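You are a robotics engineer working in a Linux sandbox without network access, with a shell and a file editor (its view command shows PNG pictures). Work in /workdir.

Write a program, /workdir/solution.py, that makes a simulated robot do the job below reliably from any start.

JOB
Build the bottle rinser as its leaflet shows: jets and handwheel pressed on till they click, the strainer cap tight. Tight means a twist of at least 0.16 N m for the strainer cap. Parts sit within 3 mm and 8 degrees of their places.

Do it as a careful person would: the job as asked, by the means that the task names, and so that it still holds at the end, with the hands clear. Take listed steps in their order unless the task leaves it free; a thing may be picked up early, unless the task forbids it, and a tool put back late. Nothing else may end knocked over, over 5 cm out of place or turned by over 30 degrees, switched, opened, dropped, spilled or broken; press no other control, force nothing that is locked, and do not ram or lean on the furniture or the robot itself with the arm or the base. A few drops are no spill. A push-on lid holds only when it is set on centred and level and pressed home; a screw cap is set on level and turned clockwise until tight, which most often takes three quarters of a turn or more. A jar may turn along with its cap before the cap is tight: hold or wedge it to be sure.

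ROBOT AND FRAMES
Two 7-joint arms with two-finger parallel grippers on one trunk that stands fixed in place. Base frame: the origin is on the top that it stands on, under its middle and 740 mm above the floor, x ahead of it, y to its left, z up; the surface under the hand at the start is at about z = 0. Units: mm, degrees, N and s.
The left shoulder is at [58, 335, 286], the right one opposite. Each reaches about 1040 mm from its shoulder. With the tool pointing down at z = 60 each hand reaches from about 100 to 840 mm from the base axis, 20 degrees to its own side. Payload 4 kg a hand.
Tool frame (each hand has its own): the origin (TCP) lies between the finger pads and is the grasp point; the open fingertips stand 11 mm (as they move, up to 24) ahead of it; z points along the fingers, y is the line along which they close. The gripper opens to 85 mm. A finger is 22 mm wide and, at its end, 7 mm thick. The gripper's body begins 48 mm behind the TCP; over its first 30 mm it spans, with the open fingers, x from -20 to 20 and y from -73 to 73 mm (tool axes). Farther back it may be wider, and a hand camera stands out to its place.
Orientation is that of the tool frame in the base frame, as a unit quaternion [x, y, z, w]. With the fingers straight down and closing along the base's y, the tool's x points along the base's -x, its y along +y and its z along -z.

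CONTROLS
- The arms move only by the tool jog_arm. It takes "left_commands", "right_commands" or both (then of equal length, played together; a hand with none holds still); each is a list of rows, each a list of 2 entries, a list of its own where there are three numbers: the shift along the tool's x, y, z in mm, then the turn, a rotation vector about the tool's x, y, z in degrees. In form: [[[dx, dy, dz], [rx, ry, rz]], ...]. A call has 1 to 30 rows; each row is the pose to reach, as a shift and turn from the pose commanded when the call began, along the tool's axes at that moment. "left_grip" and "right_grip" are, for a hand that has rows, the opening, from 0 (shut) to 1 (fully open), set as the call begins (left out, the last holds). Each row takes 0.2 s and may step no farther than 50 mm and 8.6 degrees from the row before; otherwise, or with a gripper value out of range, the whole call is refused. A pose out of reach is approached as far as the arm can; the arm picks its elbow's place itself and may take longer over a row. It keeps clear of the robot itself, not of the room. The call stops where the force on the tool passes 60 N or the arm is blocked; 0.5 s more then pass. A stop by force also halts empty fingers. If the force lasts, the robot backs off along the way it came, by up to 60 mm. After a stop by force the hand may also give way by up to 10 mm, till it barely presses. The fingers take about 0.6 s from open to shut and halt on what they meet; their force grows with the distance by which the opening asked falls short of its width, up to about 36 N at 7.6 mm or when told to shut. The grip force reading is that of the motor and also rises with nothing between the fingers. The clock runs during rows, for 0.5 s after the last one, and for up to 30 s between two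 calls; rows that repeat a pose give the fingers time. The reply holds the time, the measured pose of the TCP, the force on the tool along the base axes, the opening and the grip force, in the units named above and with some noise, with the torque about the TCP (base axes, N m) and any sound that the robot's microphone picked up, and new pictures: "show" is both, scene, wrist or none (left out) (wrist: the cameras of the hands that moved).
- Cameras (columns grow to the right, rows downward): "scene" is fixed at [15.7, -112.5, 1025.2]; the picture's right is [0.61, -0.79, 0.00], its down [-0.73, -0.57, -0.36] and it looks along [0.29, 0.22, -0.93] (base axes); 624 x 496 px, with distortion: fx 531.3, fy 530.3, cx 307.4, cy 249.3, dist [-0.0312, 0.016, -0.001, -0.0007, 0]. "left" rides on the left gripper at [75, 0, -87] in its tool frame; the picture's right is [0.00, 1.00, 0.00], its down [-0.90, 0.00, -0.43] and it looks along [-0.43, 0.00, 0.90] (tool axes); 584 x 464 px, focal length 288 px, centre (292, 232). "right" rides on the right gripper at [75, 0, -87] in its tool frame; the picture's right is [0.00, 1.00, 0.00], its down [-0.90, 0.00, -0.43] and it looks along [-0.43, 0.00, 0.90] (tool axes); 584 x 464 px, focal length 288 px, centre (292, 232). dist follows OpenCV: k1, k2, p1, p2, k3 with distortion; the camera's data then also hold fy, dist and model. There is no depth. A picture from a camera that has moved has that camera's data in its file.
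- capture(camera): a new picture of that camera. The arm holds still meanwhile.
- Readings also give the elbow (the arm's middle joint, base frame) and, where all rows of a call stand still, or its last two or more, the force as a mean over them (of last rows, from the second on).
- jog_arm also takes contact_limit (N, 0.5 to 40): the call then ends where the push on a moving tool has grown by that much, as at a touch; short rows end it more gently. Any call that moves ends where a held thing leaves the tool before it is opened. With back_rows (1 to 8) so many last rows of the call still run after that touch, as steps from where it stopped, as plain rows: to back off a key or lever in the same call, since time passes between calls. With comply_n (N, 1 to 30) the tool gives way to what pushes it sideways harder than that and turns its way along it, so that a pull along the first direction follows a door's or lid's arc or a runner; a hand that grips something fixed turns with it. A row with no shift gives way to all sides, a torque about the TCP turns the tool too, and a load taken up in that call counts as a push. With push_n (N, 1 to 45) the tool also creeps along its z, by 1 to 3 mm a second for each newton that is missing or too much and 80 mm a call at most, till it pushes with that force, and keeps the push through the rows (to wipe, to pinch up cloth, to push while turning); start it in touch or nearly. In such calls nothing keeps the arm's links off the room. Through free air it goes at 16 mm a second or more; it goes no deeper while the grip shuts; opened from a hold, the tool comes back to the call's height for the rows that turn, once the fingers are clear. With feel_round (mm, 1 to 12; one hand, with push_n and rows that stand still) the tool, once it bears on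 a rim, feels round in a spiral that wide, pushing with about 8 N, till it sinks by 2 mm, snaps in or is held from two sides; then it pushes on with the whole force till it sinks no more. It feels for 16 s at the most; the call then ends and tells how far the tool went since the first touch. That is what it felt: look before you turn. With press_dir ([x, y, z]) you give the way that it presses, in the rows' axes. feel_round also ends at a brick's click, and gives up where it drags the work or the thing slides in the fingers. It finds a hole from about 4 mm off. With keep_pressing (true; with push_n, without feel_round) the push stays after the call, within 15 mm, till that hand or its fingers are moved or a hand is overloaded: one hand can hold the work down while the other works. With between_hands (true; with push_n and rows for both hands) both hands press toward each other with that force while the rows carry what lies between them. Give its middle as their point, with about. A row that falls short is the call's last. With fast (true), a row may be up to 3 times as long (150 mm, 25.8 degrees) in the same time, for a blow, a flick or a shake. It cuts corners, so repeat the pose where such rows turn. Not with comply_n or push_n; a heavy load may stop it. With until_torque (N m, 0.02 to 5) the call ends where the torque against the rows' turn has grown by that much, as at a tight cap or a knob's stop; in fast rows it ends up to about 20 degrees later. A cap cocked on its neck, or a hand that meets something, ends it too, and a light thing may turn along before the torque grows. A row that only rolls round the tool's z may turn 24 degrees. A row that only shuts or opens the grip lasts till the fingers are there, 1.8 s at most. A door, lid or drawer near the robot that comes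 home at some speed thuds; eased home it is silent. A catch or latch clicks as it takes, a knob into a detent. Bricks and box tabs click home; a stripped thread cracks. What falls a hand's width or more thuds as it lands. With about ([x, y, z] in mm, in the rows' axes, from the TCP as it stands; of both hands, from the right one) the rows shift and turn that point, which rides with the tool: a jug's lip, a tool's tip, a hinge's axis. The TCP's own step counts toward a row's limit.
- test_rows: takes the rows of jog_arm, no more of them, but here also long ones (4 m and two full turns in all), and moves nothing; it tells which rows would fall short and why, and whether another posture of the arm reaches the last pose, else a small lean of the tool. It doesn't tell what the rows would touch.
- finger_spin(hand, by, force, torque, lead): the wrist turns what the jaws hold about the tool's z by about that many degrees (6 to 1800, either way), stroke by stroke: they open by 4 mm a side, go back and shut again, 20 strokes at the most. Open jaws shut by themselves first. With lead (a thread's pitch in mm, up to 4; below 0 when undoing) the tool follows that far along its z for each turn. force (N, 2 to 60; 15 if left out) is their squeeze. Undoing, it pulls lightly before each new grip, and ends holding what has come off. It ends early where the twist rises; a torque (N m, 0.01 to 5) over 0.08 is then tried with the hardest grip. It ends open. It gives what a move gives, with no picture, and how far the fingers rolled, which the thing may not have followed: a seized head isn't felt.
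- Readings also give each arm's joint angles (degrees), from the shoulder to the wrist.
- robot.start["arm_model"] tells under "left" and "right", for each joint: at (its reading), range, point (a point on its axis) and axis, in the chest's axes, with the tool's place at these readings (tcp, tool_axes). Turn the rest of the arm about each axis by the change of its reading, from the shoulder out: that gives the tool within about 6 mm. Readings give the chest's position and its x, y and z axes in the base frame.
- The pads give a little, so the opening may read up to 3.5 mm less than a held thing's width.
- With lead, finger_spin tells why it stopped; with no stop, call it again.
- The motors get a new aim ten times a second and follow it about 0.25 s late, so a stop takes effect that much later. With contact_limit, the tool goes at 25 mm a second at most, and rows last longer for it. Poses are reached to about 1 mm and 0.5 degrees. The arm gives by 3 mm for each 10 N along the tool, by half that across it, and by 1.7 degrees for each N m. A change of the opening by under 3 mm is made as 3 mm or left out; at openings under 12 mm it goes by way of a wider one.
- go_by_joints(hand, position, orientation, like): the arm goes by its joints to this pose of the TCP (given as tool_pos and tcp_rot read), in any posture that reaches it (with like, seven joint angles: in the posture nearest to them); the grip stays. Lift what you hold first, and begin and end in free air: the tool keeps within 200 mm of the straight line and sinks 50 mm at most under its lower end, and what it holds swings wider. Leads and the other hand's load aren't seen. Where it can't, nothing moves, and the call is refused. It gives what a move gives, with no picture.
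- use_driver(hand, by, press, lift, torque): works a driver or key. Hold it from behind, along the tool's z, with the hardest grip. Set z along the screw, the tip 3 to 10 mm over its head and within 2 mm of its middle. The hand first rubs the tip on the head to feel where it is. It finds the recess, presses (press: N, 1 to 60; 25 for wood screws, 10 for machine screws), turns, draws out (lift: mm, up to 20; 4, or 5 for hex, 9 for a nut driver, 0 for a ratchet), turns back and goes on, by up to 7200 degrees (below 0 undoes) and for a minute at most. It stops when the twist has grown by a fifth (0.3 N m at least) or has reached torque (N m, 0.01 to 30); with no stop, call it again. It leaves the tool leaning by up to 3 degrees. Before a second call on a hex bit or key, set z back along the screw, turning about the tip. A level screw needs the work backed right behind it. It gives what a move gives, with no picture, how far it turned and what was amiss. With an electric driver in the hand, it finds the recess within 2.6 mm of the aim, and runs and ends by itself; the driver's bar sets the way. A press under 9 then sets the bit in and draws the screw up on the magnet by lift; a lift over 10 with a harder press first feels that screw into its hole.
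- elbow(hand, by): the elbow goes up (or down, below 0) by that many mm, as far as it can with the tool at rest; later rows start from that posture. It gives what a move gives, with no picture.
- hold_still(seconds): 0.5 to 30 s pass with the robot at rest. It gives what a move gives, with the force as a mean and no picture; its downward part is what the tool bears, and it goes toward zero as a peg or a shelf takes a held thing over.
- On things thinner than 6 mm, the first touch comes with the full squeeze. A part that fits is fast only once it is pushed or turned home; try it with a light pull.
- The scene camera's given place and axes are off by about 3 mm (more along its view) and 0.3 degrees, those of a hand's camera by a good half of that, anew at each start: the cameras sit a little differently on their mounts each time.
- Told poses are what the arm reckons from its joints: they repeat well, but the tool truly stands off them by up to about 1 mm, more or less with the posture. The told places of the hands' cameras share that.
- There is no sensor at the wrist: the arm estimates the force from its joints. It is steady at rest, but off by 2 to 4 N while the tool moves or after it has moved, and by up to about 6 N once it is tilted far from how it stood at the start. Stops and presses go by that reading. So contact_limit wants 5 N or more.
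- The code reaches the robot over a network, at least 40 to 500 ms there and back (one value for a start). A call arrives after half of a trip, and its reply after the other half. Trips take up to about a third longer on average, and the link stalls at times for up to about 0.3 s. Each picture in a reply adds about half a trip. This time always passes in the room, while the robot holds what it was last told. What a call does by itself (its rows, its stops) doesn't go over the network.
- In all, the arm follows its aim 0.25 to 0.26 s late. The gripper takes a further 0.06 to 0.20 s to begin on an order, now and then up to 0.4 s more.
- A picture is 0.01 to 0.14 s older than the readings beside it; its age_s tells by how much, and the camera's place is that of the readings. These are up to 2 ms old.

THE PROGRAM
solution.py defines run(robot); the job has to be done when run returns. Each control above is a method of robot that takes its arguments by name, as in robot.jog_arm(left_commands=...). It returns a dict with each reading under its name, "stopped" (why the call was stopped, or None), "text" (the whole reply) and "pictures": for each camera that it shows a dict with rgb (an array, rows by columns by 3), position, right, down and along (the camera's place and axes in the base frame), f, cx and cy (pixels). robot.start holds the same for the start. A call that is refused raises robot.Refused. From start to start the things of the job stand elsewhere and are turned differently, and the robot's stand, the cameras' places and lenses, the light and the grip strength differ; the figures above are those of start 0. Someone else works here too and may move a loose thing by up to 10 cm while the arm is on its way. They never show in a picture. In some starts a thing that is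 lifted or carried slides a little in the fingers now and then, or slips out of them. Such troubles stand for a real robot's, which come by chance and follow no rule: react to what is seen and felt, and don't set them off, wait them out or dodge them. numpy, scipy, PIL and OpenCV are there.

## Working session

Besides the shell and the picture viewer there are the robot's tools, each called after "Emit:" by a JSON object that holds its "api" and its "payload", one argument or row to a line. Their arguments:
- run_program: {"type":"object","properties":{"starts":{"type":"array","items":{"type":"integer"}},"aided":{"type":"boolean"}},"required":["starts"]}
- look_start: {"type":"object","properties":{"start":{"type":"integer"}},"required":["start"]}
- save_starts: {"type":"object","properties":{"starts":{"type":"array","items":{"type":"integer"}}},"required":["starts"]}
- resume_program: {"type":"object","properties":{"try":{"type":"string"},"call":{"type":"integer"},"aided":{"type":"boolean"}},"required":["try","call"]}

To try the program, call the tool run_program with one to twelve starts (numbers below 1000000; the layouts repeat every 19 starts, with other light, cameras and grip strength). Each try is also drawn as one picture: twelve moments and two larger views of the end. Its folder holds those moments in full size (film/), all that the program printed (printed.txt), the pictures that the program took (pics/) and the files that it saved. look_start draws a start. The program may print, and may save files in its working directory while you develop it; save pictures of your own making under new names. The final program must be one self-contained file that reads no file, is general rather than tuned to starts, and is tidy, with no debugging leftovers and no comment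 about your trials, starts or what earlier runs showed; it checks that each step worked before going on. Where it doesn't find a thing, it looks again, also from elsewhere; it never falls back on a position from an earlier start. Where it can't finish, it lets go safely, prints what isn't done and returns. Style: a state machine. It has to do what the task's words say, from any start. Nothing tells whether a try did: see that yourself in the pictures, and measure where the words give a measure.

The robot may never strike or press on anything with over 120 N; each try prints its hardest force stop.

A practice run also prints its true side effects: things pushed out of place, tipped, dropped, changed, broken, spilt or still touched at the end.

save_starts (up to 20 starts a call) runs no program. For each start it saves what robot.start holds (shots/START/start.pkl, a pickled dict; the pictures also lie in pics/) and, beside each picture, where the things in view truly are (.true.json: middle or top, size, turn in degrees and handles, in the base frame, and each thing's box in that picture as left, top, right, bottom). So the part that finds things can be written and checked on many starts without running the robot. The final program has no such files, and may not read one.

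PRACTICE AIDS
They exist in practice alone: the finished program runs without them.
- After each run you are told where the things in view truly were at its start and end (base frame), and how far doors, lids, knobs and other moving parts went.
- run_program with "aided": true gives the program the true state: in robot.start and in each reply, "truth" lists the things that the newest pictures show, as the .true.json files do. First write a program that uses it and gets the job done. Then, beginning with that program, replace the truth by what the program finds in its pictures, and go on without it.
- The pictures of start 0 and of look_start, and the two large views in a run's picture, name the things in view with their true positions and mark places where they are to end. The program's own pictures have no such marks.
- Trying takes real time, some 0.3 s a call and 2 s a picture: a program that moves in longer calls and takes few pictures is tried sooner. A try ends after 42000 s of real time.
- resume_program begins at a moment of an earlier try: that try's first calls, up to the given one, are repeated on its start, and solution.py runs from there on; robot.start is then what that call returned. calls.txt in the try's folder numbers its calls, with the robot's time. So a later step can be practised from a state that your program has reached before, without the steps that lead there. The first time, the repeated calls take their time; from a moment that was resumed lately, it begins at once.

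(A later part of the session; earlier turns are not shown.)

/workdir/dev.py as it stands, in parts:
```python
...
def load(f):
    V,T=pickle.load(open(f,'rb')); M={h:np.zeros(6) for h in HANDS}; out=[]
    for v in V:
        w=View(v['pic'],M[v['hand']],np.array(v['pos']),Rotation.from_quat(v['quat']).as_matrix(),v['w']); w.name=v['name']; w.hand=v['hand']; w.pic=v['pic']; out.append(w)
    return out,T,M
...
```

```bash
cd /workdir && cat src/b_shapes.py src/c_vision.py
```

```text
# ---------------------------------------------------------------- shapes

class Lathe:
    """A body of revolution about z.

    A profile row is (radius, height, weight of the edge there, colour of the face that follows),
    going round counterclockwise.
    """

    def __init__(self, profile):
        self.rz = np.array([row[:2] for row in profile], float)
        self.edge_weights = [row[2] for row in profile]
        self.colours = [row[3] for row in profile]
        self.radius, self.height = self.rz.max(0)
        self.middle = np.array([0.0, 0.0, self.height / 2])
        solid = np.zeros((int(self.height * 4) + 9, int(self.radius * 4) + 9), np.uint8)
        cv2.fillPoly(solid, [np.round(self.rz * 4 + 4).astype(np.int32)], 1)
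        solid[:, :4] = solid[:, 4:5]
        self.solid = cv2.erode(solid, np.ones((3, 3), np.uint8)) > 0
        self.skin = self.faces(1.2)[0]
        self.seen = {}

    def sides(self):
        for a, b, colour in zip(self.rz, np.roll(self.rz, -1, 0), self.colours):
            if a[0] + b[0] > 0:
                yield a, b, unit((b[1] - a[1], a[0] - b[0])), colour

    @staticmethod
    def circle(r, z, step):
        count = max(8, 4 * int(np.ceil(np.pi * r / 2 / step)))
        spokes = heading(np.arange(count) * 360.0 / count)
        return r * spokes + z * UP, spokes

    def faces(self, step):
        points, normals, colours = [], [], []
        for a, b, normal, colour in self.sides():
            count = int(np.ceil(np.linalg.norm(b - a) / step))
            for r, z in a + (np.arange(count)[:, None] + 0.5) / count * (b - a):
                ring, spokes = self.circle(r, z, step)
                points.append(ring)
                normals.append(normal[0] * spokes + normal[1] * UP)
                colours += [colour] * len(ring)
        return np.concatenate(points), np.concatenate(normals), np.array(colours)

    def visible(self, points, eye):
        reach = np.arange(1.0, np.hypot(2 * self.radius, self.height), 1.0)
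        path = points[:, None] + unit(eye - points)[:, None] * reach[:, None]
        row = np.clip(np.round(path[..., 2] * 4 + 4).astype(int), 0, self.solid.shape[0] - 1)
        col = np.clip(np.round(np.hypot(path[..., 0], path[..., 1]) * 4 + 4).astype(int), 0, self.solid.shape[1] - 1)
        return ~self.solid[row, col].any(1)

    def trace(self, eye):
        """The edges and coloured faces that an eye in the x-z plane sees."""
        step = 2.5
        points, tangents, weights = [], [], []
        for (r, z), weight in zip(self.rz, self.edge_weights):
            if weight:
                ring, spokes = self.circle(r, z, min(step, r / 3))
                points.append(ring)
                tangents.append(np.cross(UP, spokes))
                weights.append(np.full(len(ring), weight))
        for a, b, normal, _ in self.sides():
            count = int(round(np.linalg.norm(b - a) / step))
            if normal[0] < 0.1 or not count:
                continue
            r, z = (a + (np.arange(count)[:, None] + 0.5) / count * (b - a)).T
            cosine = (r - normal[1] * (eye[2] - z) / normal[0]) / max(eye[0], 1e-6)
            keep = np.abs(cosine) < 1
            for sign in (-1, 1):
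                spokes = heading(sign * np.degrees(np.arccos(cosine[keep])))
                points.append(r[keep, None] * spokes + z[keep, None] * UP)
                tangents.append(normal[0] * UP - normal[1] * spokes)
                weights.append(np.ones(len(spokes)))
        points, tangents, weights = map(np.concatenate, (points, tangents, weights))
        keep = self.visible(points, eye)
        spots, normals, colours = self.faces(4.0)
        facing = np.sum(normals * unit(eye - spots), 1)
        shown = (facing > 0.4) & (colours != "")
        shown[shown] = self.visible(spots[shown], eye)
        return points[keep], tangents[keep], weights[keep], spots[shown], colours[shown]

    def outline(self, eye):
        """Edge points, their tangents and weights, then face points and their colours."""
        offset = eye - self.middle
        key = int(round(angle(offset, UP) / 2)), int(round(6 * np.log(np.linalg.norm(offset))))
        if key not in self.seen:
            tilt = np.radians(2.0 * key[0])
            self.seen[key] = self.trace(self.middle + np.exp(key[1] / 6) * np.array([np.sin(tilt), 0, np.cos(tilt)]))
        points, tangents, weights, spots, colours = self.seen[key]
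        spin = frame(UP, eye).T
        return points @ spin, tangents @ spin, weights, spots @ spin, colours


class Wire:
    """A shape made of straight edges, with bodies of revolution standing on it."""

    def __init__(self, corners, step, posts=()):
        corners = np.array(corners, float)
        points, tangents = [], []
        for a, b in zip(corners, np.roll(corners, -1, 0)):
            count = int(np.linalg.norm(b - a) / step)
            points.append(a + (np.arange(count)[:, None] + 0.5) / count * (b - a))
            tangents.append(np.tile(unit(b - a), (count, 1)))
        self.corners, self.posts = corners, posts
        self.points, self.tangents = np.concatenate(points), np.concatenate(tangents)
        self.middle = corners.mean(0)

    def outline(self, eye):
        found = [(self.points, self.tangents, np.full(len(self.points), 0.5 if self.posts else 1.0))]
        for post, place in self.posts:
            points, tangents, weights = post.outline(eye - place)[:3]
            found.append((points + place, tangents, weights))
        return tuple(map(np.concatenate, zip(*found))) + (np.zeros((0, 3)), np.array([]))


def rectangle(dx, dy, z=0.0):
    return [(-dx, -dy, z), (dx, -dy, z), (dx, dy, z), (-dx, dy, z)]


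# The base's frame lies in the middle of its plate's top, the board's in the middle of its top.
PLATE_Z, BOARD_Z = 38.0, 12.0
BOSS = Lathe([(0, 0, 0, ""), (9, 0, 0.5, ""), (9, 11.7, 0.5, ""), (8, 12.2, 0, ""), (4.1, 12.2, 1, ""), (4.1, 2, 0, ""),
              (0, 2, 0, "")])
HOUSING = Lathe([(0, 0, 0, ""), (19.1, 0, 0.5, ""), (19.1, 11.5, 0.5, ""), (12.7, 12, 0, ""), (12.7, 21.4, 0.7, ""),
                 (12, 22.4, 0, ""), (10.2, 22.4, 0.7, ""), (10.2, 4, 0, ""), (0, 4, 0, "")])
STEM = Lathe([(0, 0, 0, ""), (3.5, 0, 0.5, ""), (3.5, 9.7, 1, ""), (0, 9.7, 0, "")])
BOSS_PLACES = [np.array([x, y, 0.0]) for x in (43.1, -43.1) for y in (71.0, -15.2)]
HOUSING_PLACE = np.array([45.0, -88.0, 0.0])
STEM_PLACE = np.array([-43.0, -88.0, 10.0])

SHAPES = {
    "strainer": Lathe([(5.6, 0, 1, "white"), (9, 0, 1, "white"), (9, 3.7, 0.5, ""), (8.6, 3.7, 0, "grey"),
                       (8.6, 30.3, 0, ""), (9, 30.3, 0.5, "white"), (9, 34, 1, "white"), (5.6, 34, 1, "")]),
    "cap": Lathe([(13.5, 0, 0.2, "black"), (17.2, 0, 1, "black"), (17.2, 26, 0.7, "black"), (15.3, 28, 0.4, "black"),
                  (0, 28, 0, ""), (0, 24, 0, "black"), (13.5, 24, 0, "black")]),
    "handwheel": Lathe([(3.5, 0, 0.3, "red"), (9.5, 0, 0.6, "red"), (9.5, 10, 0, "red"), (17.3, 10, 1, "red"),
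                        (17.3, 22, 1, "red"), (0, 22, 0, ""), (0, 11, 0, ""), (3.5, 11, 0, "")]),
    "seal": Lathe([(9.2, 0, 1, "blue"), (17, 0, 1, "blue"), (17, 9, 1, "blue"), (9.2, 9, 1, "blue")]),
    "cone": Lathe([(9.3, 0, 0.7, "white"), (16, 0, 0.7, "white"), (22, 6, 0, "white"), (25, 12, 0, "white"),
                   (26, 18, 0, "white"), (26, 28, 1, "white"), (23, 28, 1, "white"), (22.5, 17, 0, "white"),
                   (19, 9, 0, "white"), (14, 4, 0, "white"), (9.3, 4, 0.7, "")]),
    "jet": Lathe([(0, 0, 0, ""), (4, 0, 0.5, ""), (4, 11, 0, "grey"), (12, 11, 1, "grey"), (12, 15, 1, "grey"),
                  (6, 15, 0.2, "grey"), (6, 66, 1, "orange"), (6, 75, 0, "orange"), (2.5, 80, 1, ""), (0, 80, 0, "")]),
    "base": Wire(rectangle(82, 113, -1.5), 4.0,
                 [(BOSS, place) for place in BOSS_PLACES] + [(HOUSING, HOUSING_PLACE), (STEM, STEM_PLACE)]),
    "board": Wire(rectangle(130, 350), 10.0),
    "leaflet": Wire([(0, -210, 2), (188, -210, 262), (188, 210, 262), (0, 210, 2)], 8.0),
}


class Thing:
    """A shape at a pose."""

    def __init__(self, kind, pos, rot):
        self.kind, self.shape = kind, SHAPES[kind]
        self.pos, self.rot = np.array(pos, float), np.array(rot, float)
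        self.score = 0.0

    @classmethod
    def about(cls, kind, centre, axis):
        return cls(kind, centre - SHAPES[kind].middle[2] * axis, frame(axis))

    @property
    def axis(self):
        return self.rot[:, 2]

    @property
    def centre(self):
        return self.at(self.shape.middle)

    def at(self, local):
        return self.pos + np.asarray(local, float) @ self.rot.T

    def moved(self, pos, rot):
        return Thing(self.kind, pos + rot @ self.pos, rot @ self.rot)

    def outline(self, eye):
        points, tangents, weights, spots, colours = self.shape.outline((eye - self.pos) @ self.rot)
        return self.at(points), tangents @ self.rot.T, weights, self.at(spots), colours


def finger_reach(width):
    """How far the fingertips stand ahead of the TCP at an opening."""
    return np.sqrt(57.5 ** 2 - (width / 2 - 5.7) ** 2) - 33.0


def finger_boxes(width, opened=None):
    """Boxes (low and high corner, tool frame) round pads, fingers and links, from one opening to a wider one."""
    opened = opened or width
    tip, inner, outer = finger_reach(width), width / 2, opened / 2
    boxes = [((-11, inner, tip - 37.5), (11, outer + 7.5, tip)),
             ((-8, outer + 7.5, tip - 37.5), (8, outer + 13.5, tip - 6)),
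             ((-15, inner, tip - 48), (15, outer + 22, tip - 37.5)),
             ((-19, min(inner, 10), -50), (19, outer + 36, tip - 45)),
             ((-20, 0, -98), (20, max(68, outer + 32), -50))]
    boxes += [((lo[0], -hi[1], lo[2]), (hi[0], -lo[1], hi[2])) for lo, hi in boxes]
    return np.array(boxes, float)


WRIST_BOXES = np.array([((-35, -35, -200), (35, 35, -98)), ((-57, -19, -123), (-30, 19, -84)),
                        ((60, -16, -118), (97, 16, -82)), ((35, -46, -172), (82, 46, -143))], float)


# ---------------------------------------------------------------- seeing

# Mixes of the logarithms of red, green and blue in which the edges of each kind show best.
PLAIN_MIX = np.array([(0.33, 0.33, 0.33), (0.3, 0.3, -0.6), (0.6, -0.6, 0.0)], np.float32)
MIXES = {"seal": np.array([(0.07, 0.07, 0.07), (-0.7, 0.0, 0.7), (0.0, 0.0, 0.0)], np.float32),
         "handwheel": np.array([(0.07, 0.07, 0.07), (0.8, -0.8, 0.0), (0.0, 0.0, 0.0)], np.float32),
         "board": np.array([(0.0, 0.0, 0.0), (0.4, 0.4, -0.8), (0.0, 0.0, 0.0)], np.float32)}


def sample(image, uv):
    uv = np.asarray(uv, np.float32)
    flat = uv.reshape(-1, uv.shape[-2], 2)
    values = cv2.remap(image, flat[..., 0], flat[..., 1], cv2.INTER_LINEAR, borderMode=cv2.BORDER_REPLICATE)
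    return values.reshape(uv.shape[:-1] + image.shape[2:])


class View:
    """One picture of a hand's camera. `mount` is that camera's shared correction: shift and turn."""

    def __init__(self, picture, mount, tool_pos, tool_rot, width):
        rgb = np.asarray(picture["rgb"], np.float32)[..., :3]
        self.log = cv2.GaussianBlur(np.log(rgb + 12.0), (0, 0), 0.7)
        self.size = np.array(rgb.shape[1::-1])
        self.f, self.principal = picture["f"], np.array([picture["cx"], picture["cy"]]) - 0.5
        self.told_pos = np.array(picture["position"], float)
        self.told_rot = Rotation.from_matrix(np.stack([picture[k] for k in ("right", "down", "along")], 1)).as_matrix()
        self.mount, self.tool_pos, self.tool_rot = mount, tool_pos, tool_rot
        self.boxes = finger_boxes(width)
        self.cache = {}
        self.refresh()

    def refresh(self):
        self.pos = self.told_pos + self.told_rot @ self.mount[:3]
        self.rot = self.told_rot @ Rotation.from_rotvec(self.mount[3:]).as_matrix()

    def project(self, points):
        local = (points - self.pos) @ self.rot
        return self.principal + self.f * local[..., :2] / np.maximum(local[..., 2:], 1e-3)

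    def rays(self, uv):
        flat = (np.asarray(uv, float) - self.principal) / self.f
        return np.concatenate([flat, np.ones_like(flat[..., :1])], -1) @ self.rot.T

    def on_level(self, uv, z):
        """Where pixels' rays meet a level; far away for those that don't."""
        rays = self.rays(uv)
        return self.pos + rays * ((self.pos[2] - z) / np.maximum(-rays[..., 2:], 1e-3))

    def shows(self, points, margin=2.0):
        """Which points lie in the picture and not behind the gripper."""
        uv = self.project(points)
        eye = (self.pos - self.tool_pos) @ self.tool_rot
        slope = 1.0 / ((points - self.pos) @ self.tool_rot + 1e-9)[:, None]
        low, high = (self.boxes[:, 0] - margin - eye) * slope, (self.boxes[:, 1] + margin - eye) * slope
        enter, leave = np.minimum(low, high).max(2), np.maximum(low, high).min(2)
        hidden = ((enter < leave) & (enter < 1) & (leave > 0)).any(1)
        return ~hidden & (uv > 2).all(1) & (uv < self.size - 3).all(1)

    def colour(self, name):
        """A map, from 0 to 1, of where the picture has a colour."""
        if name not in self.cache:
            red, green, blue = np.moveaxis(self.log, 2, 0)
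            light = self.log.mean(2)
            tint = np.maximum(np.abs(red - green) * 1.3, np.abs((red + green) / 2 - blue))
            usual = np.percentile(light[::8, ::8], 70)
            lead = {"blue": lambda: blue - red - 0.45,
                    "red": lambda: np.minimum(red - green - 0.5, 0.6 * (red - green) - (green - blue) - 0.1),
                    "orange": lambda: np.minimum(red - green - 0.33, green - blue - 0.3 * (red - green)),
                    "yellow": lambda: np.minimum(green - blue - 0.42, 0.36 - (red - green)),
                    "black": lambda: np.minimum(usual - 0.6 - light, 0.5 - tint),
                    "grey": lambda: np.minimum(0.55 - tint, usual + 0.2 - light),
                    "white": lambda: np.minimum(0.5 - tint, light - usual + 0.7)}[name]()
            self.cache[name] = np.clip(0.5 + lead / 0.2, 0, 1).astype(np.float32)
        return self.cache[name]

    def grain(self, kind):
        """The edges' directions as doubled angles, in vectors whose length tends to 1 for a clear edge."""
        key = "grain", kind in MIXES and kind
        if key not in self.cache:
            mixed = self.log @ MIXES.get(kind, PLAIN_MIX).T
            du, dv = (cv2.Sobel(mixed, cv2.CV_32F, *order, scale=0.125) for order in ((1, 0), (0, 1)))
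            uu, vv, uv = (du * du).sum(2), (dv * dv).sum(2), (du * dv).sum(2)
            self.cache[key] = np.dstack([uu - vv, 2 * uv]) / (uu + vv + 0.03 ** 2)[..., None]
        return self.cache[key]

    def trace(self, thing, others=(), margin=2.0):
        """A thing's edges in the picture (points, pixels, normals, weights), and the share of them that shows."""
        points, tangents, weights = thing.outline(self.pos)[:3]
        keep = self.shows(points, margin)
        for other in others:
            keep &= ~self.behind(points, other)
        points, tangents = points[keep], tangents[keep]
        uv = self.project(points)
        normals = unit(self.project(points + 0.1 * tangents) - uv)[:, ::-1] * (1, -1)
        return points, uv, normals, weights[keep], weights[keep].sum() / max(weights.sum(), 1e-6)

    def behind(self, points, thing):
        """Which points a part hides, taking it as a row of balls."""
        shape = thing.shape
        radius = 8.0 if thing.kind == "jet" else shape.radius + 1
        heights = np.linspace(min(radius, shape.height / 2), max(shape.height - radius, shape.height / 2),
                              int(shape.height / radius) + 1)
        balls = thing.pos + heights[:, None] * thing.axis
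        return (segment_distance(balls[:, None], self.pos, points) < radius).any(0)

    def edges(self, kind, uv, normals, reach):
        """Seeks an edge along each normal: its distance in pixels, and how clear it is."""
        steps = np.arange(-reach - 1.0, reach + 1.1, 0.5)
        lines = uv[:, None] + steps[:, None] * normals[:, None]
        across = normals[:, None, ::-1] * (1, -1)
        profile = sum(sample(self.log, lines + shift * across) for shift in (-1, 0, 1)) / 3
        profile = profile @ MIXES.get(kind, PLAIN_MIX).T
        slope = np.linalg.norm(profile[:, 2:] - profile[:, :-2], axis=2)
        before, here, after = slope[:, :-2], slope[:, 1:-1], slope[:, 2:]
        merit = ((here >= before) & (here > after)) * np.sqrt(here) * np.exp(-0.8 * (steps[2:-2] / reach) ** 2)
        rows, best = np.arange(len(uv)), merit.argmax(1)
        before, here, after = before[rows, best], here[rows, best], after[rows, best]
        offset = steps[2:-2][best] + 0.25 * (before - after) / np.minimum(before - 2 * here + after, -1e-6)
        found = merit[rows, best] > 0
        return offset * found, found * here ** 2 / (here ** 2 + 0.03 ** 2)


def fit(thing, views, slack, reaches=(4, 3, 2, 2, 1.5), axes=np.eye(3), others=(), margin=2.0, calibrate=False):
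    """Moves a thing till its edges lie on those of the pictures.

    slack is how far it may be expected to shift along and turn about the given axes (mm, degrees).
    With calibrate, the mount of the pictures' camera is corrected as well.
    """
    thing = Thing(thing.kind, thing.pos, thing.rot)
    scale = np.array([1, 1, 1] + [np.pi / 180] * 3)
    prior = 1.0 / np.concatenate([np.array(slack) * scale, np.array([2, 2, 3, 0.25, 0.25, 0.25]) * scale]) ** 2
    count = 12 if calibrate else 6
    moved = np.zeros(12)
    for reach in reaches:
        rows, misses, trust = [], [], []
        for view in views:
            points, uv, normals, weights, _ = view.trace(thing, others, margin)
            if len(points) < 8:
                continue
            offset, clear = view.edges(thing.kind, uv, normals, reach)
            local = (points - view.pos) @ view.rot
            lean = -np.sum(normals * local[:, :2], 1, keepdims=True) / local[:, 2:]
            pull = np.hstack([normals, lean]) * view.f / local[:, 2:]
            world = pull @ view.rot.T
            rows.append(np.hstack([world @ axes, np.cross(points - thing.centre, world) @ axes,
                                   -pull, -np.cross(local, pull)])[:, :count])
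            misses.append(offset)
            trust.append(weights * clear)
        if not rows:
            break
        rows, misses, trust = map(np.concatenate, (rows, misses, trust))
        if calibrate:
            moved[6:] = views[0].mount
        step = np.zeros(count)
        for spread in (reach, reach / 2, reach / 3):
            weighted = rows.T * trust / (1 + ((misses - rows @ step) / spread) ** 2) ** 2
            step = np.linalg.solve(weighted @ rows + np.diag(prior[:count]),
                                   weighted @ misses - (prior * moved)[:count])
        moved[:count] += step
        spin = Rotation.from_rotvec(axes @ step[3:6]).as_matrix()
        centre = thing.centre
        thing.pos, thing.rot = centre + axes @ step[:3] + spin @ (thing.pos - centre), spin @ thing.rot
        if calibrate:
            views[0].mount += step[6:]
            for view in views:
                view.refresh()
    return thing
```

```bash
cd /workdir && cat src/d_world.py dev.py tools.py tmp/c5.py tmp/t2.py
```

```text
# ---------------------------------------------------------------- the bench

class Terrain:
    """A height map of the bench."""

    CELL = 2.0
    CORNER = np.array([-200.0, -900.0])
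    CELLS = (550, 900)

    def __init__(self, heights=None):
        self.heights = np.zeros(self.CELLS, np.float32) if heights is None else heights.copy()
        self.grown = {}

    @classmethod
    def cells(cls, points):
        index = np.round((np.asarray(points)[..., :2] - cls.CORNER) / cls.CELL).astype(int)
        return np.clip(index[..., 0], 0, cls.CELLS[0] - 1), np.clip(index[..., 1], 0, cls.CELLS[1] - 1)

    @classmethod
    def places(cls):
        return np.moveaxis(np.indices(cls.CELLS), 0, -1) * cls.CELL + cls.CORNER

    def add_points(self, points):
        np.maximum.at(self.heights, self.cells(points), points[:, 2])

    def add_block(self, thing, low, high):
        """A block in a thing's frame, from its low corner (x, y) to its high one (x, y, z)."""
        x, y = np.meshgrid(np.arange(low[0], high[0] + 0.1), np.arange(low[1], high[1] + 0.1))
        self.add_points(thing.at(np.stack([x.ravel(), y.ravel(), np.full(x.size, high[2])], 1)))

    def add_column(self, centre, radius, top):
        inside = np.linalg.norm(self.places() - centre[:2], axis=2) < radius
        self.heights[inside] = np.maximum(self.heights[inside], top)

    def height(self, points, radius=0.0):
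        """The greatest height within a radius of each point."""
        if radius not in self.grown:
            size = 2 * int(round(radius / self.CELL)) + 1
            self.grown[radius] = cv2.dilate(self.heights, cv2.getStructuringElement(cv2.MORPH_ELLIPSE, (size, size)))
        return self.grown[radius][self.cells(points)]

    def gap(self, thing):
        """How far a part floats over what lies under it."""
        skin = thing.at(thing.shape.skin[::5])
        return np.percentile(skin[:, 2] - self.height(skin), 3)


class Bench:
    """What is known of the bench: the fixed things, the loose parts and the fitted ones."""

    def __init__(self, shoulders):
        self.board = self.base = self.leaflet = None
        self.cloth = np.zeros(Terrain.CELLS, bool)
        self.loose, self.fitted = [], {}
        self.stands = Terrain()
        for shoulder in shoulders:
            self.stands.add_column(shoulder, 48, 340)
        self.stands.add_column(np.zeros(2), 78, 105)
        self.fixed = self.stands

    def rebuild(self):
        ground = Terrain(self.stands.heights)
        ground.heights[self.cloth] = 135
        ground.add_block(self.board, (-130, -350), (130, 350, 0))
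        ground.add_block(self.board, (83, -306), (113, -110, 16))
        ground.add_block(self.base, (-82, -113), (82, 113, 0))
        ground.add_block(self.base, (82, -95), (104, -81, -5))
        ground.add_block(self.base, STEM_PLACE[:2] - 12, STEM_PLACE + (12, 12, 0))
        for post, place in self.base.shape.posts:
            ground.add_points(self.base.at(post.skin + place))
        local = (Terrain.places() - self.leaflet.pos[:2]) @ self.leaflet.rot[:2, :2]
        slope = np.where((local[..., 0] > -1) & (np.abs(local[..., 1]) < 213), 5 + 1.39 * local[..., 0], 0)
        ground.heights = np.maximum(ground.heights, np.where(local[..., 0] > 230, 900, slope)).astype(np.float32)
        self.fixed = ground

    def parts(self, without=None):
        return [part for part in self.loose + list(self.fitted.values()) if part is not without]

    def terrain(self, without=None):
        ground = Terrain(self.fixed.heights)
        for part in self.parts(without):
            ground.add_points(part.at(part.shape.skin))
        return ground


# ---------------------------------------------------------------- finding things

def stances(kind):
    """Directions that a loose part's axis may have."""
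    rings = {"jet": [(0, 1), (95, 48)], "strainer": [(0, 1), (90, 16)], "seal": [(0, 1), (35, 8), (80, 8)],
             "cone": [(0, 1), (27, 8), (58, 12), (90, 12), (150, 8), (180, 1)]}
    rings = rings.get(kind, [(0, 1), (25, 6), (60, 12), (90, 16), (155, 6), (180, 1)])
    return np.concatenate([np.sin(np.radians(tilt)) * heading(np.arange(count) * 360.0 / count)
                           + np.cos(np.radians(tilt)) * UP for tilt, count in rings])


def slide(thing, view, radius):
    """Shifts a thing on its level, by up to radius, to where it matches a picture best."""
    points, tangents, weights, spots, colours = thing.outline(view.pos)
    uv = view.project(points)
    du, dv = unit(view.project(points + 0.1 * tangents) - uv).T
    middle = view.project(thing.centre)
    reach = int(radius * view.f / ((thing.centre - view.pos) @ view.rot[:, 2])) + 2
    low = np.floor(uv.min(0)).astype(int) - 2
    width, height = np.ceil(uv.max(0)).astype(int) + 3 - low
    window = np.float32([[1, 0, reach - low[0]], [0, 1, reach - low[1]]])

    def match(image, pixels, values):
        pattern = np.zeros((height, width) + image.shape[2:], np.float32)
        col, row = (np.round(pixels).astype(int) - low).clip(0, (width - 1, height - 1)).T
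        np.add.at(pattern, (row, col), values)
        patch = cv2.warpAffine(image, window, (width + 2 * reach, height + 2 * reach), flags=cv2.INTER_NEAREST)
        return cv2.matchTemplate(patch, pattern, cv2.TM_CCORR)

    doubled = np.stack([dv * dv - du * du, -2 * du * dv], 1) * (weights / weights.sum())[:, None]
    merit = cv2.GaussianBlur(match(view.grain(thing.kind), uv, doubled), (0, 0), 0.7)
    if len(spots):
        merit *= sum(match(view.colour(name), view.project(spots[colours == name]), 1.0 / len(spots))
                     for name in set(colours)) ** 2
    _, best, _, where = cv2.minMaxLoc(merit)
    found = thing.moved(view.on_level(middle + where - reach, thing.centre[2]) - thing.centre, np.eye(3))
    found.score = best
    return found


def agreement(thing, view, others=(), margin=2.0):
    """How well a picture bears a thing out (0 to 1), and the share of the thing that it shows."""
    _, uv, normals, weights, share = view.trace(thing, others, margin)
    if len(uv) < 8:
        return 0.0, 0.0
    doubled = np.stack([normals[:, 0] ** 2 - normals[:, 1] ** 2, 2 * normals[:, 0] * normals[:, 1]], 1)
    along = np.sum(sample(view.grain(thing.kind), uv[None])[0] * doubled, 1)
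    score = max(0.0, float(along @ weights / weights.sum()))
    spots, colours = thing.outline(view.pos)[3:]
    shown = view.shows(spots, margin)
    for other in others:
        shown &= ~view.behind(spots, other)
    for name in set(colours[shown]):
        score *= float(sample(view.colour(name), view.project(spots[shown & (colours == name)])[None]).mean())
    return score, share


def judge(thing, views, others=()):
    """Sets a thing's score from the pictures that show enough of it, the better ones counting more."""
    scores = [score for score, share in (agreement(thing, view, others) for view in views) if share > 0.4]
    scores = sorted(scores + [0.0] * (min(2, len(views)) - len(scores)), reverse=True)
    thing.score = float(np.average(scores, weights=0.6 ** np.arange(len(scores)))) if scores else 0.0
    return thing


def best_views(views, point, count, size=25.0):
    """The pictures that show a place whole, nearest and steepest first."""
    around = point + size * heading(np.arange(0.0, 360.0, 60.0))
    showing = [view for view in views if view.shows(around).all()]
    return sorted(showing, key=lambda v: np.linalg.norm(v.pos - point) ** 2 / max(v.pos[2] - point[2], 1.0))[:count]


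def settle(thing, views, others=()):
    """Finds a part's height along the first picture's ray, then fits it to all the pictures."""
    ray = (views[0].pos - thing.centre) / (views[0].pos[2] - thing.centre[2])
    tries = [judge(thing.moved(rise * ray, np.eye(3)), views) for rise in (0, -4, 4, -8, 8)]
    thing = max(tries, key=lambda t: t.score)
    thing = fit(thing, views, (5, 5, 5, 15, 15, 15), (4, 3, 3, 2, 2, 1.5), others=others)
    return judge(thing, views, others)


def hints(kind, view, ground):
    """Places where a picture hints at a part of a kind."""
    scale = view.f / view.pos[2]
    colour = {"seal": "blue", "handwheel": "red", "jet": "orange", "cap": "black"}.get(kind)
    size = 9.0 if kind == "jet" else 1.4 * SHAPES[kind].radius
    if colour:
        cue, least = view.colour(colour), 0.5 if kind == "cap" else 0.3
    else:
        cue, least = np.linalg.norm(view.grain(kind), axis=2) * view.colour("white"), 0.2
    cue = cv2.GaussianBlur(cue, (0, 0), 0.5 * size * scale)
    rows, cols = np.nonzero((cue == ndimage.maximum_filter(cue, int(size * scale) + 3)) & (cue > least))
    uv = np.stack([cols, rows], 1)[np.argsort(-cue[rows, cols])]
    points = view.on_level(uv, 20.0)
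    points = view.on_level(uv, np.minimum(ground.height(points), PLATE_Z)[:, None] + 12.0)
    good = view.shows(points, 6.0) & (np.linalg.norm(points - view.pos, axis=1) < 1.6 * view.pos[2])
    return [(point, pixel) for point, pixel in zip(points[good], uv[good]) if ground.height(point, 4) < 90]


def guesses(kind, view, pixel, ground, radius):
    """The poses, over all stances, in which a part matches a picture best near a pixel."""
    shape, found = SHAPES[kind], []
    anchor = 73.0 if kind == "jet" else shape.middle[2]
    floor = min(float(ground.height(view.on_level(pixel, 20.0))), PLATE_Z)
    for axis in stances(kind):
        rot = frame(axis)
        depth = -((shape.skin[::7] - anchor * UP) @ rot[2]).min()
        level = (17.0 if kind == "jet" and axis[2] > 0.9 else floor) + depth
        if level < view.pos[2] - 40:
            found.append(slide(Thing(kind, view.on_level(pixel, level) - anchor * axis, rot), view, radius))
    return sorted(found, key=lambda thing: -thing.score)


def overlaps(a, b):
    """Whether two parts would take up the same room."""
    if a.kind == b.kind == "jet":
        return min(np.linalg.norm(a.at((0, 0, z)) - b.at((0, 0, z))) for z in (13, 40, 73)) < 9
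    cores = [np.linspace(t.at((0, 0, 8)), t.at((0, 0, 73)), 14) if t.kind == "jet" else t.centre[None] for t in (a, b)]
    apart = np.linalg.norm(cores[0][:, None] - cores[1], axis=2).min()
    return apart < 0.6 * sum(6 if t.kind == "jet" else t.shape.radius for t in (a, b))


FOUND = 0.4


def find_parts(kind, views, ground, known, near=None, within=np.inf):
    """All parts of a kind that the pictures show, other than the known ones, the surest first."""
    found, tried = [], []
    seeds = [(view, point, pixel) for view in views for point, pixel in hints(kind, view, ground)]
    for view, point, pixel in sorted(seeds, key=lambda s: np.linalg.norm(s[0].pos - s[1])):
        if near is not None and np.linalg.norm((point - near)[:2]) > within:
            continue
        if sum(np.linalg.norm(point - other) < 14 for other in tried) >= 2:
            continue
        if any(view.behind(point[None], part)[0] for part in known + found):
            continue
        tried.append(point)
        radius = {"jet": 6.0, "cone": 24.0}.get(kind, 12.0)
        options = [guess for guess in guesses(kind, view, pixel, ground, radius)[:3] if guess.score > 0.2]
        options = [settle(guess, [view] + [v for v in best_views(views, guess.centre, 4) if v is not view][:3])
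                   for guess in options]
        options = [part for part in options if part.score > FOUND and (rests(part, ground) or in_rack(part))]
        if options:
            found.append(max(options, key=lambda part: part.score))
    kept = []
    for part in sorted(found, key=lambda part: -part.score):
        if not any(overlaps(part, other) for other in known + kept):
            kept.append(part)
    return kept


def rests(part, ground):
    return -5 < ground.gap(part) < 14


def in_rack(part):
    return part.kind == "jet" and part.axis[2] > 0.95 and 5 < part.pos[2] < 50


def colour_votes(views, name, level):
    """For each cell of the bench, the share of the pictures showing it in which it has a colour."""
    cells = Terrain.places()[::2, ::2].reshape(-1, 2)
    points = np.column_stack([cells, np.full(len(cells), level)])
    votes, counts = np.zeros(len(points)), np.zeros(len(points))
    for view in views:
        shown = np.linalg.norm(points - view.pos, axis=1) < 1.7 * view.pos[2]
        shown[shown] = view.shows(points[shown], 8.0)
        col, row = np.round(view.project(points[shown])).astype(int).T
        votes[shown] += view.colour(name)[row, col]
        counts[shown] += 1
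    share = (votes / np.maximum(counts, 1)).reshape(Terrain.CELLS[0] // 2, -1)
    return np.kron(share, np.ones((2, 2)))


def find_board(views):
    yellow = ndimage.binary_opening(colour_votes(views, "yellow", BOARD_Z) > 0.45, iterations=2)
    labels, count = ndimage.label(yellow)
    if not count:
        return None, yellow
    yellow = labels == np.argmax(np.bincount(labels[yellow]))
    centre, size, degrees = cv2.minAreaRect(Terrain.places()[yellow].astype(np.float32))
    if abs(max(size) - 700) > 40 or abs(min(size) - 260) > 40:
        return None, yellow
    yaw = (degrees + (90 if size[0] > size[1] else 0) + 90) % 180 - 90
    board = Thing("board", (*centre, BOARD_Z), turn(UP, yaw))
    return fit(board, views, (10, 10, 0.05, 0.01, 0.01, 3), (8, 6, 4, 3, 2)), yellow


def find_base(views, board, yellow):
    local = (Terrain.places() - board.pos[:2]) @ board.rot[:2, :2]
    depth = ndimage.distance_transform_edt(~yellow & (np.abs(local) < (130, 350)).all(2))
    centre = np.append(Terrain.places()[depth > 0.9 * depth.max()].mean(0), PLATE_Z)
    seeing = best_views(views, centre, 4, 70.0)
    if not seeing:
        return None
    options = [slide(Thing("base", centre, turn(UP, yaw) @ board.rot), seeing[0], 30.0)
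               for yaw in np.arange(0.0, 360.0, 3.0)]
    base = fit(max(options, key=lambda t: t.score), seeing, (10, 10, 0.5, 0.01, 0.01, 5), (5, 4, 3, 3, 2))
    return base if judge(base, seeing).score > 0.25 else None


def find_leaflet(views, board):
    """The leaflet leans back beyond the board; its lower edge is placed first, then its sides."""

    def contrast(leaflet, points, inward):
        total = []
        for view in views:
            inner, outer = leaflet.at(points + inward), leaflet.at(points - inward)
            shown = view.shows(inner, 6.0) & (np.linalg.norm(inner - view.pos, axis=1) < 450)
            if shown.any():
                pair = np.stack([view.project(inner[shown]), view.project(outer[shown])])
                total += list(np.clip(-np.diff(sample(view.log, pair)[..., 1], axis=0)[0], -0.4, 0.4))
        return np.sum(total) / (len(total) + 5)

    def best(options, points, inward):
        return max(options, key=lambda leaflet: contrast(leaflet, points, inward))

    views = [view for view in views if view.shows(board.at([(190, y, 0) for y in range(-200, 201, 50)])).sum() > 1]
    lower = np.array([(0, y, 2.0) for y in range(-140, 141, 20)])
    leaflet = best([Thing("leaflet", board.at((x, 0, -BOARD_Z)), turn(UP, yaw) @ board.rot)
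                    for x in range(140, 270, 3) for yaw in range(-8, 9)], lower, np.array([2.5, 0, 1.5]))
    if contrast(leaflet, lower, np.array([2.5, 0, 1.5])) < 0.1:
        return None
    ends = np.array([(0.723 * z, y, z + 2) for z in range(5, 120, 12) for y in (-210, 210)])
    leaflet = best([leaflet.moved(y * leaflet.rot[:, 1], np.eye(3)) for y in range(-180, 181, 3)],
                   ends, ends * (0, -3 / 210, 0))
    return fit(leaflet, views, (3, 3, 0.1, 0.01, 0.01, 1), (2, 2, 1.5))


def find_cloth(views):
    blue = colour_votes(views, "blue", 45.0) > 0.4
    return ndimage.binary_dilation(ndimage.binary_opening(blue, iterations=14), iterations=8)
import pickle,time,glob,json,sys
from tools import *
import os
for f in sorted(glob.glob('/workdir/src/*.py')): exec(compile(open(f).read(),f,'exec'))
np.set_printoptions(precision=2,suppress=True,linewidth=170)
def load(f):
    V,T=pickle.load(open(f,'rb')); M={h:np.zeros(6) for h in HANDS}; out=[]
    for v in V:
        w=View(v['pic'],M[v['hand']],np.array(v['pos']),Rotation.from_quat(v['quat']).as_matrix(),v['w']); w.name=v['name']; w.hand=v['hand']; w.pic=v['pic']; out.append(w)
    return out,T,M
KN={'cup seal':'seal','neck cone':'cone','mesh strainer':'strainer','spray jet':'jet','strainer cap':'cap','valve handwheel':'handwheel'}
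def draw(view,things,box=None,s=4,half=None,margin=2.0,gamma=0.8):
    im=(255*(bgr(view.pic)/255.)**gamma).astype(np.uint8)
    if half:
        c=view.project(things[0].centre); box=(int(c[0])-half,int(c[1])-half,int(c[0])+half,int(c[1])+half)
    if box is None: box=(0,0,im.shape[1],im.shape[0])
    M=np.array([[s,0,-box[0]*s+(s-1)/2],[0,s,-box[1]*s+(s-1)/2]],float)
    im=cv2.warpAffine(im,M,((box[2]-box[0])*s,(box[3]-box[1])*s),flags=cv2.INTER_CUBIC)
    for t in things:
        for u in view.trace(t,margin=margin)[1]:
            p=M@np.r_[u,1]; cv2.circle(im,(int(p[0]*8),int(p[1]*8)),8 if s>1 else 4,(255,0,255) if t.kind!='handwheel' else (0,255,0),-1,cv2.LINE_AA,3)
    return im
def ringfit(pairs,kind,place,r,z,shape,reach=1.5,free=(1,1,1,1)):
    # pairs: (view,thing); returns refined x,y,z,r of one edge circle
    x=np.array([place[0],place[1],place[2]+z,r],float)
    for it in range(5):
        A=[];b=[];w=[]
        for v,t in pairs:
            ring0,sp=Lathe.circle(r,z,1.5)
            vis=shape.visible(ring0,(v.pos-t.pos)@t.rot-place)
            P=t.at(x[:3]+x[3]*sp); k=vis&v.shows(P)
            if k.sum()<4: continue
            P=P[k]; sp=sp[k]; uv=v.project(P)
            n=unit(v.project(P+0.1*np.cross(UP,sp)@t.rot.T)-uv)[:,::-1]*(1,-1)
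            off,cl=v.edges(kind,uv,n,reach)
            J=[np.sum((v.project(P+0.01*d@t.rot.T)-uv)*n,1)*100 for d in (np.eye(3)[0],np.eye(3)[1],UP,sp)]
            A.append(np.stack(J,1)*free); b.append(off); w.append(cl)
        if not A: return None
        A,b,w=map(np.concatenate,(A,b,w)); ww=w/(1+(b/0.8)**2)**2
        x+=np.linalg.solve(A.T*ww@A+np.eye(4)*0.5,A.T*ww@b)
    return x.round(2).tolist(), len(b), round(float(w.mean()),2), round(float(np.median(np.abs(b[w>0.3]))),2)
def calib(V,T):
    c=[t for t in T if t['name']=='rinser base'][0]['centre']
    for h in HANDS:
        b=fit(Thing('base',[c[0]-11,c[1],38],np.eye(3)),[v for v in V if v.hand==h and v.name=='base'],[20,20,3,.05,.05,5],(6,6,4,4,3,3,2,2,2,2),calibrate=True)
    for v in V: v.refresh()
    return b
import cv2, numpy as np, json, glob, pickle
def mont(files, cols, out, scale=1):
    ims=[cv2.imread(f) if isinstance(f,str) else f for f in files]
    h=max(i.shape[0] for i in ims); w=max(i.shape[1] for i in ims)
    rows=(len(ims)+cols-1)//cols
    M=np.zeros((rows*h,cols*w,3),np.uint8)
    for k,i in enumerate(ims):
        M[k//cols*h:k//cols*h+i.shape[0],k%cols*w:k%cols*w+i.shape[1]]=i
    if scale!=1: M=cv2.resize(M,None,fx=scale,fy=scale,interpolation=cv2.INTER_CUBIC if scale>1 else cv2.INTER_AREA)
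    cv2.imwrite(out,M)
def pic(f):
    r=pickle.load(open(f,'rb')); return list(r['pictures'].values())[0]
def bgr(p): return np.ascontiguousarray(p['rgb'][:,:,::-1])
def proj(p,X):
    d=np.asarray(X,float)-p['position']; z=d@p['along']
    return np.stack([p['cx']+p['f']*(d@p['right'])/z,p['cy']+p['f']*(d@p['down'])/z],-1)
def rect(p,o,u,v,ur,vr,s,grid=10,gamma=1.0,lab=2):
    U,V=np.meshgrid(np.arange(ur[0],ur[1],1/s),np.arange(vr[1],vr[0],-1/s))
    X=np.array(o,float)+U[...,None]*np.array(u,float)+V[...,None]*np.array(v,float)
    q=proj(p,X).astype(np.float32)-0.5
    im=cv2.remap(bgr(p),q[...,0],q[...,1],cv2.INTER_CUBIC)
    im=(255*(im/255.)**gamma).astype(np.uint8)
    if grid:
        ov=im.copy()
        for g in range(int(np.ceil(ur[0]/grid))*grid,int(ur[1]),grid):
            x=int(round((g-ur[0])*s)); cv2.line(ov,(x,0),(x,im.shape[0]),(255,255,0),1)
            if g%(grid*lab)==0: cv2.putText(im,str(g),(x+1,12),0,0.42,(0,0,255),1); cv2.putText(ov,str(g),(x+1,12),0,0.42,(0,0,255),1)
        for g in range(int(np.ceil(vr[0]/grid))*grid,int(vr[1]),grid):
            y=int(round((vr[1]-g)*s)); cv2.line(ov,(0,y),(im.shape[1],y),(255,255,0),1)
            if g%(grid*lab)==0: cv2.putText(im,str(g),(1,y-1),0,0.42,(0,0,255),1); cv2.putText(ov,str(g),(1,y-1),0,0.42,(0,0,255),1)
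        im=cv2.addWeighted(im,0.7,ov,0.3,0)
    return im
from dev import *
def check(V,T,show=None):
    sv=[v for v in V if v.name=='survey']; allv=[v for v in V if v.name in('survey','base')]
    t0=time.time()
    B=Bench([np.array([60,330.]),np.array([60,-330.])])
    B.board,y=find_board(sv); B.base=find_base(sv,B.board,y)
    print('board',B.board.pos,'base',B.base.pos,Rotation.from_matrix(B.base.rot).as_rotvec(degrees=True),B.base.score,'%.1fs'%(time.time()-t0))
    calib(V,T)
    B.leaflet=find_leaflet(sv,B.board); B.cloth=find_cloth(sv); B.rebuild()
    L=[t for t in T if 'leaf' in t['name']]
    print('leaflet',B.leaflet.pos,Rotation.from_matrix(B.leaflet.rot).as_rotvec(degrees=True),L and (L[0]['centre'],L[0]['yaw']),'%.1fs'%(time.time()-t0), B.cloth.sum())
    for k in ('jet','seal','handwheel','cap','cone','strainer'):
        t0=time.time()
        F=find_parts(k,sv,B.fixed,B.loose)
        tt=[t for t in T if KN.get(t['name'])==k]
        print(k,len(F),'/',len(tt),'%.1fs'%(time.time()-t0),end=': ')
        for f in F:
            t=min(tt,key=lambda t:np.linalg.norm(f.centre-t['centre']))
            print('%.2f'%f.score,(f.centre-t['centre']).round(0).astype(int).tolist(),'%d/%d'%(angle(f.axis,UP),t['tilt']),end='; ')
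        print()
        B.loose+=F[:len(tt)]
    return B,sv
for st in (7,16,1):
    V,T,M=load(f'runs/005_start{st}/data.pkl')
    B,sv=check(V,T)
    if st==16: mont([draw(v,B.loose+[B.leaflet,B.board,B.base],(0,0,584,330),1) for v in sv],3,'tmp/a.png')
import pickle,time
def run(robot):
    st=robot.start
    ch={h:Chain(st['arm_model'][h],np.array(st['chest position'])) for h in HANDS}
    last=[st]; views=[]; T={}
    def go(h,p,R):
        p=np.array(p,float)
        Q=ch[h].postures(p,R)
        if not len(Q): print('no ik',p); return None
        P,_,_=ch[h].forward(Q)
        cur=np.array(last[0][h+'_joint angles'])
        cost=-P[:,3,2]+5*np.maximum(0,12-ch[h].margin(Q))**2+300*(Q[:,5]<0)+np.abs(Q[:,0])*0.5+np.abs(Q[:,2])*0.5
        q=Q[np.argmin(cost)]
        try: r=robot.go_by_joints(hand=h,position=p.tolist(),orientation=Rotation.from_matrix(R).as_quat().tolist(),like=q.tolist())
        except robot.Refused as e: print('refused',h,p,q.round(),cur,e); return None
        if r['stopped']: print(r['stopped'])
        last[0]=r
        return r
    def snap(h,n):
        r=robot.capture(camera=h)
        for t in r['truth']: T[t['name'],tuple(t['centre'])]=t
        views.append(dict(name=n,hand=h,pic=r['pictures'][h],pos=last[0][h+'_tool_pos'],quat=last[0][h+'_tcp_rot'],w=last[0][h+'_gripper_width']))
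    def look(h,n,p,R):
        if go(h,p,R): snap(h,n)
    go('right',[330,-430,300],tool_axes(-90))
    for h in ('left','right'):
        s=SIDE[h]
        for x,y,z in ((330,430,220),(270,280,200),(350,130,200),(260,0,200)):
            look(h,'survey',[x,s*y,z],tool_axes(90*s))
        look(h,'survey',[400,s*250,220],tool_axes(0))
        look(h,'survey',[400,s*60,220],tool_axes(180-s*30))
        base=[t for t in T.values() if t['name']=='rinser base']
        c=np.array(base[0]['centre'])-[12,0,0] if base else np.array([326,0,36])
        for yaw,pit in ((0,0),(90*s,0),(-70*s,0),(150*s,-20),(30*s,-30)):
            R=tool_axes(yaw,pit)
            look(h,'base',c-R@np.array([30,0,115]),R)
        go(h,[330,s*430,300],tool_axes(90*s))
    for h in ('left','right'):
        s=SIDE[h]
        for (name,c),t in list(T.items()):
            if 'rinser' in name or 'board' in name or (c[1]>100)!=(h=='left'): continue
            d=np.array(c[:2])-[60,330*s]
            if np.linalg.norm(d)<230: R=tool_axes(np.degrees(np.arctan2(d[1],d[0])),-30)
            else: R=tool_axes(30*s)
            for dy in (-40,40):
                look(h,name,np.array(c)+[0,0,25]-R@np.array([15,dy,85]),R)
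        go(h,[330,s*430,300],tool_axes(90*s))
    pickle.dump((views,list(T.values())),open('data.pkl','wb'))
```

```bash
cd /workdir && python3 - <<'E'
import json,glob
f=sorted(glob.glob('shots/0/pics/*scene*.true.json'))[0]
d=json.load(open(f))
for t in (d if isinstance(d,list) else d['things']): print({k:v for k,v in t.items() if k!='box'})
E
```

```text
{'name': 'cup seal', 'centre': [249.0, 340.0, 17.0], 'size': [34.0, 34.0, 9.0], 'yaw': 168.0, 'tilt': 0, 'foot_top_z': [12.0, 21.0]}
{'name': 'neck cone', 'centre': [199.0, 167.0, 20.0], 'size': [52.0, 52.0, 28.0], 'yaw': -79.0, 'tilt': 23, 'foot_top_z': [-5.0, 44.0]}
{'name': 'cup seal', 'centre': [332.0, 367.0, 5.0], 'size': [34.0, 34.0, 9.0], 'yaw': -138.0, 'tilt': 0, 'foot_top_z': [0.0, 9.0]}
{'name': 'neck cone', 'centre': [345.0, 173.0, 26.0], 'size': [52.0, 52.0, 28.0], 'yaw': -90.0, 'tilt': 0, 'foot_top_z': [12.0, 40.0]}
{'name': 'cup seal', 'centre': [142.0, 293.0, 5.0], 'size': [34.0, 34.0, 9.0], 'yaw': 113.0, 'tilt': 0, 'foot_top_z': [0.0, 9.0]}
{'name': 'neck cone', 'centre': [439.0, 308.0, 26.0], 'size': [52.0, 52.0, 28.0], 'yaw': 117.0, 'tilt': 0, 'foot_top_z': [12.0, 40.0]}
{'name': 'cup seal', 'centre': [357.0, -162.0, 17.0], 'size': [34.0, 34.0, 9.0], 'yaw': -90.0, 'tilt': 0, 'foot_top_z': [12.0, 21.0]}
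{'name': 'neck cone', 'centre': [439.0, 185.0, 26.0], 'size': [52.0, 52.0, 28.0], 'yaw': -19.0, 'tilt': 0, 'foot_top_z': [12.0, 40.0]}
{'name': 'mesh strainer', 'centre': [299.0, -308.0, 29.0], 'size': [18.0, 18.0, 34.0], 'yaw': 36.0, 'tilt': 0, 'foot_top_z': [12.0, 46.0]}
{'name': 'spray jet', 'centre': [514.0, 29.0, 10.0], 'size': [24.0, 24.0, 80.0], 'yaw': -159.0, 'tilt': 95, 'foot_top_z': [-8.0, 27.0]}
{'name': 'spray jet', 'centre': [445.0, -182.0, 57.0], 'size': [24.0, 24.0, 80.0], 'yaw': -90.0, 'tilt': 0, 'foot_top_z': [17.0, 97.0]}
{'name': 'spray jet', 'centre': [394.0, -312.0, 22.0], 'size': [24.0, 24.0, 80.0], 'yaw': -128.0, 'tilt': 95, 'foot_top_z': [7.0, 37.0]}
{'name': 'spray jet', 'centre': [342.0, -307.0, 22.0], 'size': [24.0, 24.0, 80.0], 'yaw': 46.0, 'tilt': 95, 'foot_top_z': [7.0, 37.0]}
{'name': 'strainer cap', 'centre': [398.0, -231.0, 26.0], 'size': [35.0, 35.0, 28.0], 'yaw': -105.0, 'tilt': 0, 'foot_top_z': [12.0, 40.0]}
{'name': 'valve handwheel', 'centre': [236.0, -160.0, 23.0], 'size': [36.0, 36.0, 22.0], 'yaw': -74.0, 'tilt': 0, 'foot_top_z': [12.0, 34.0]}
{'name': 'rinser leaflet', 'centre': [631.0, 13.0, 133.0], 'size': [420.0, 193.0, 265.0], 'yaw': -90.0, 'tilt': 0, 'foot_top_z': [0.0, 265.0]}
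```

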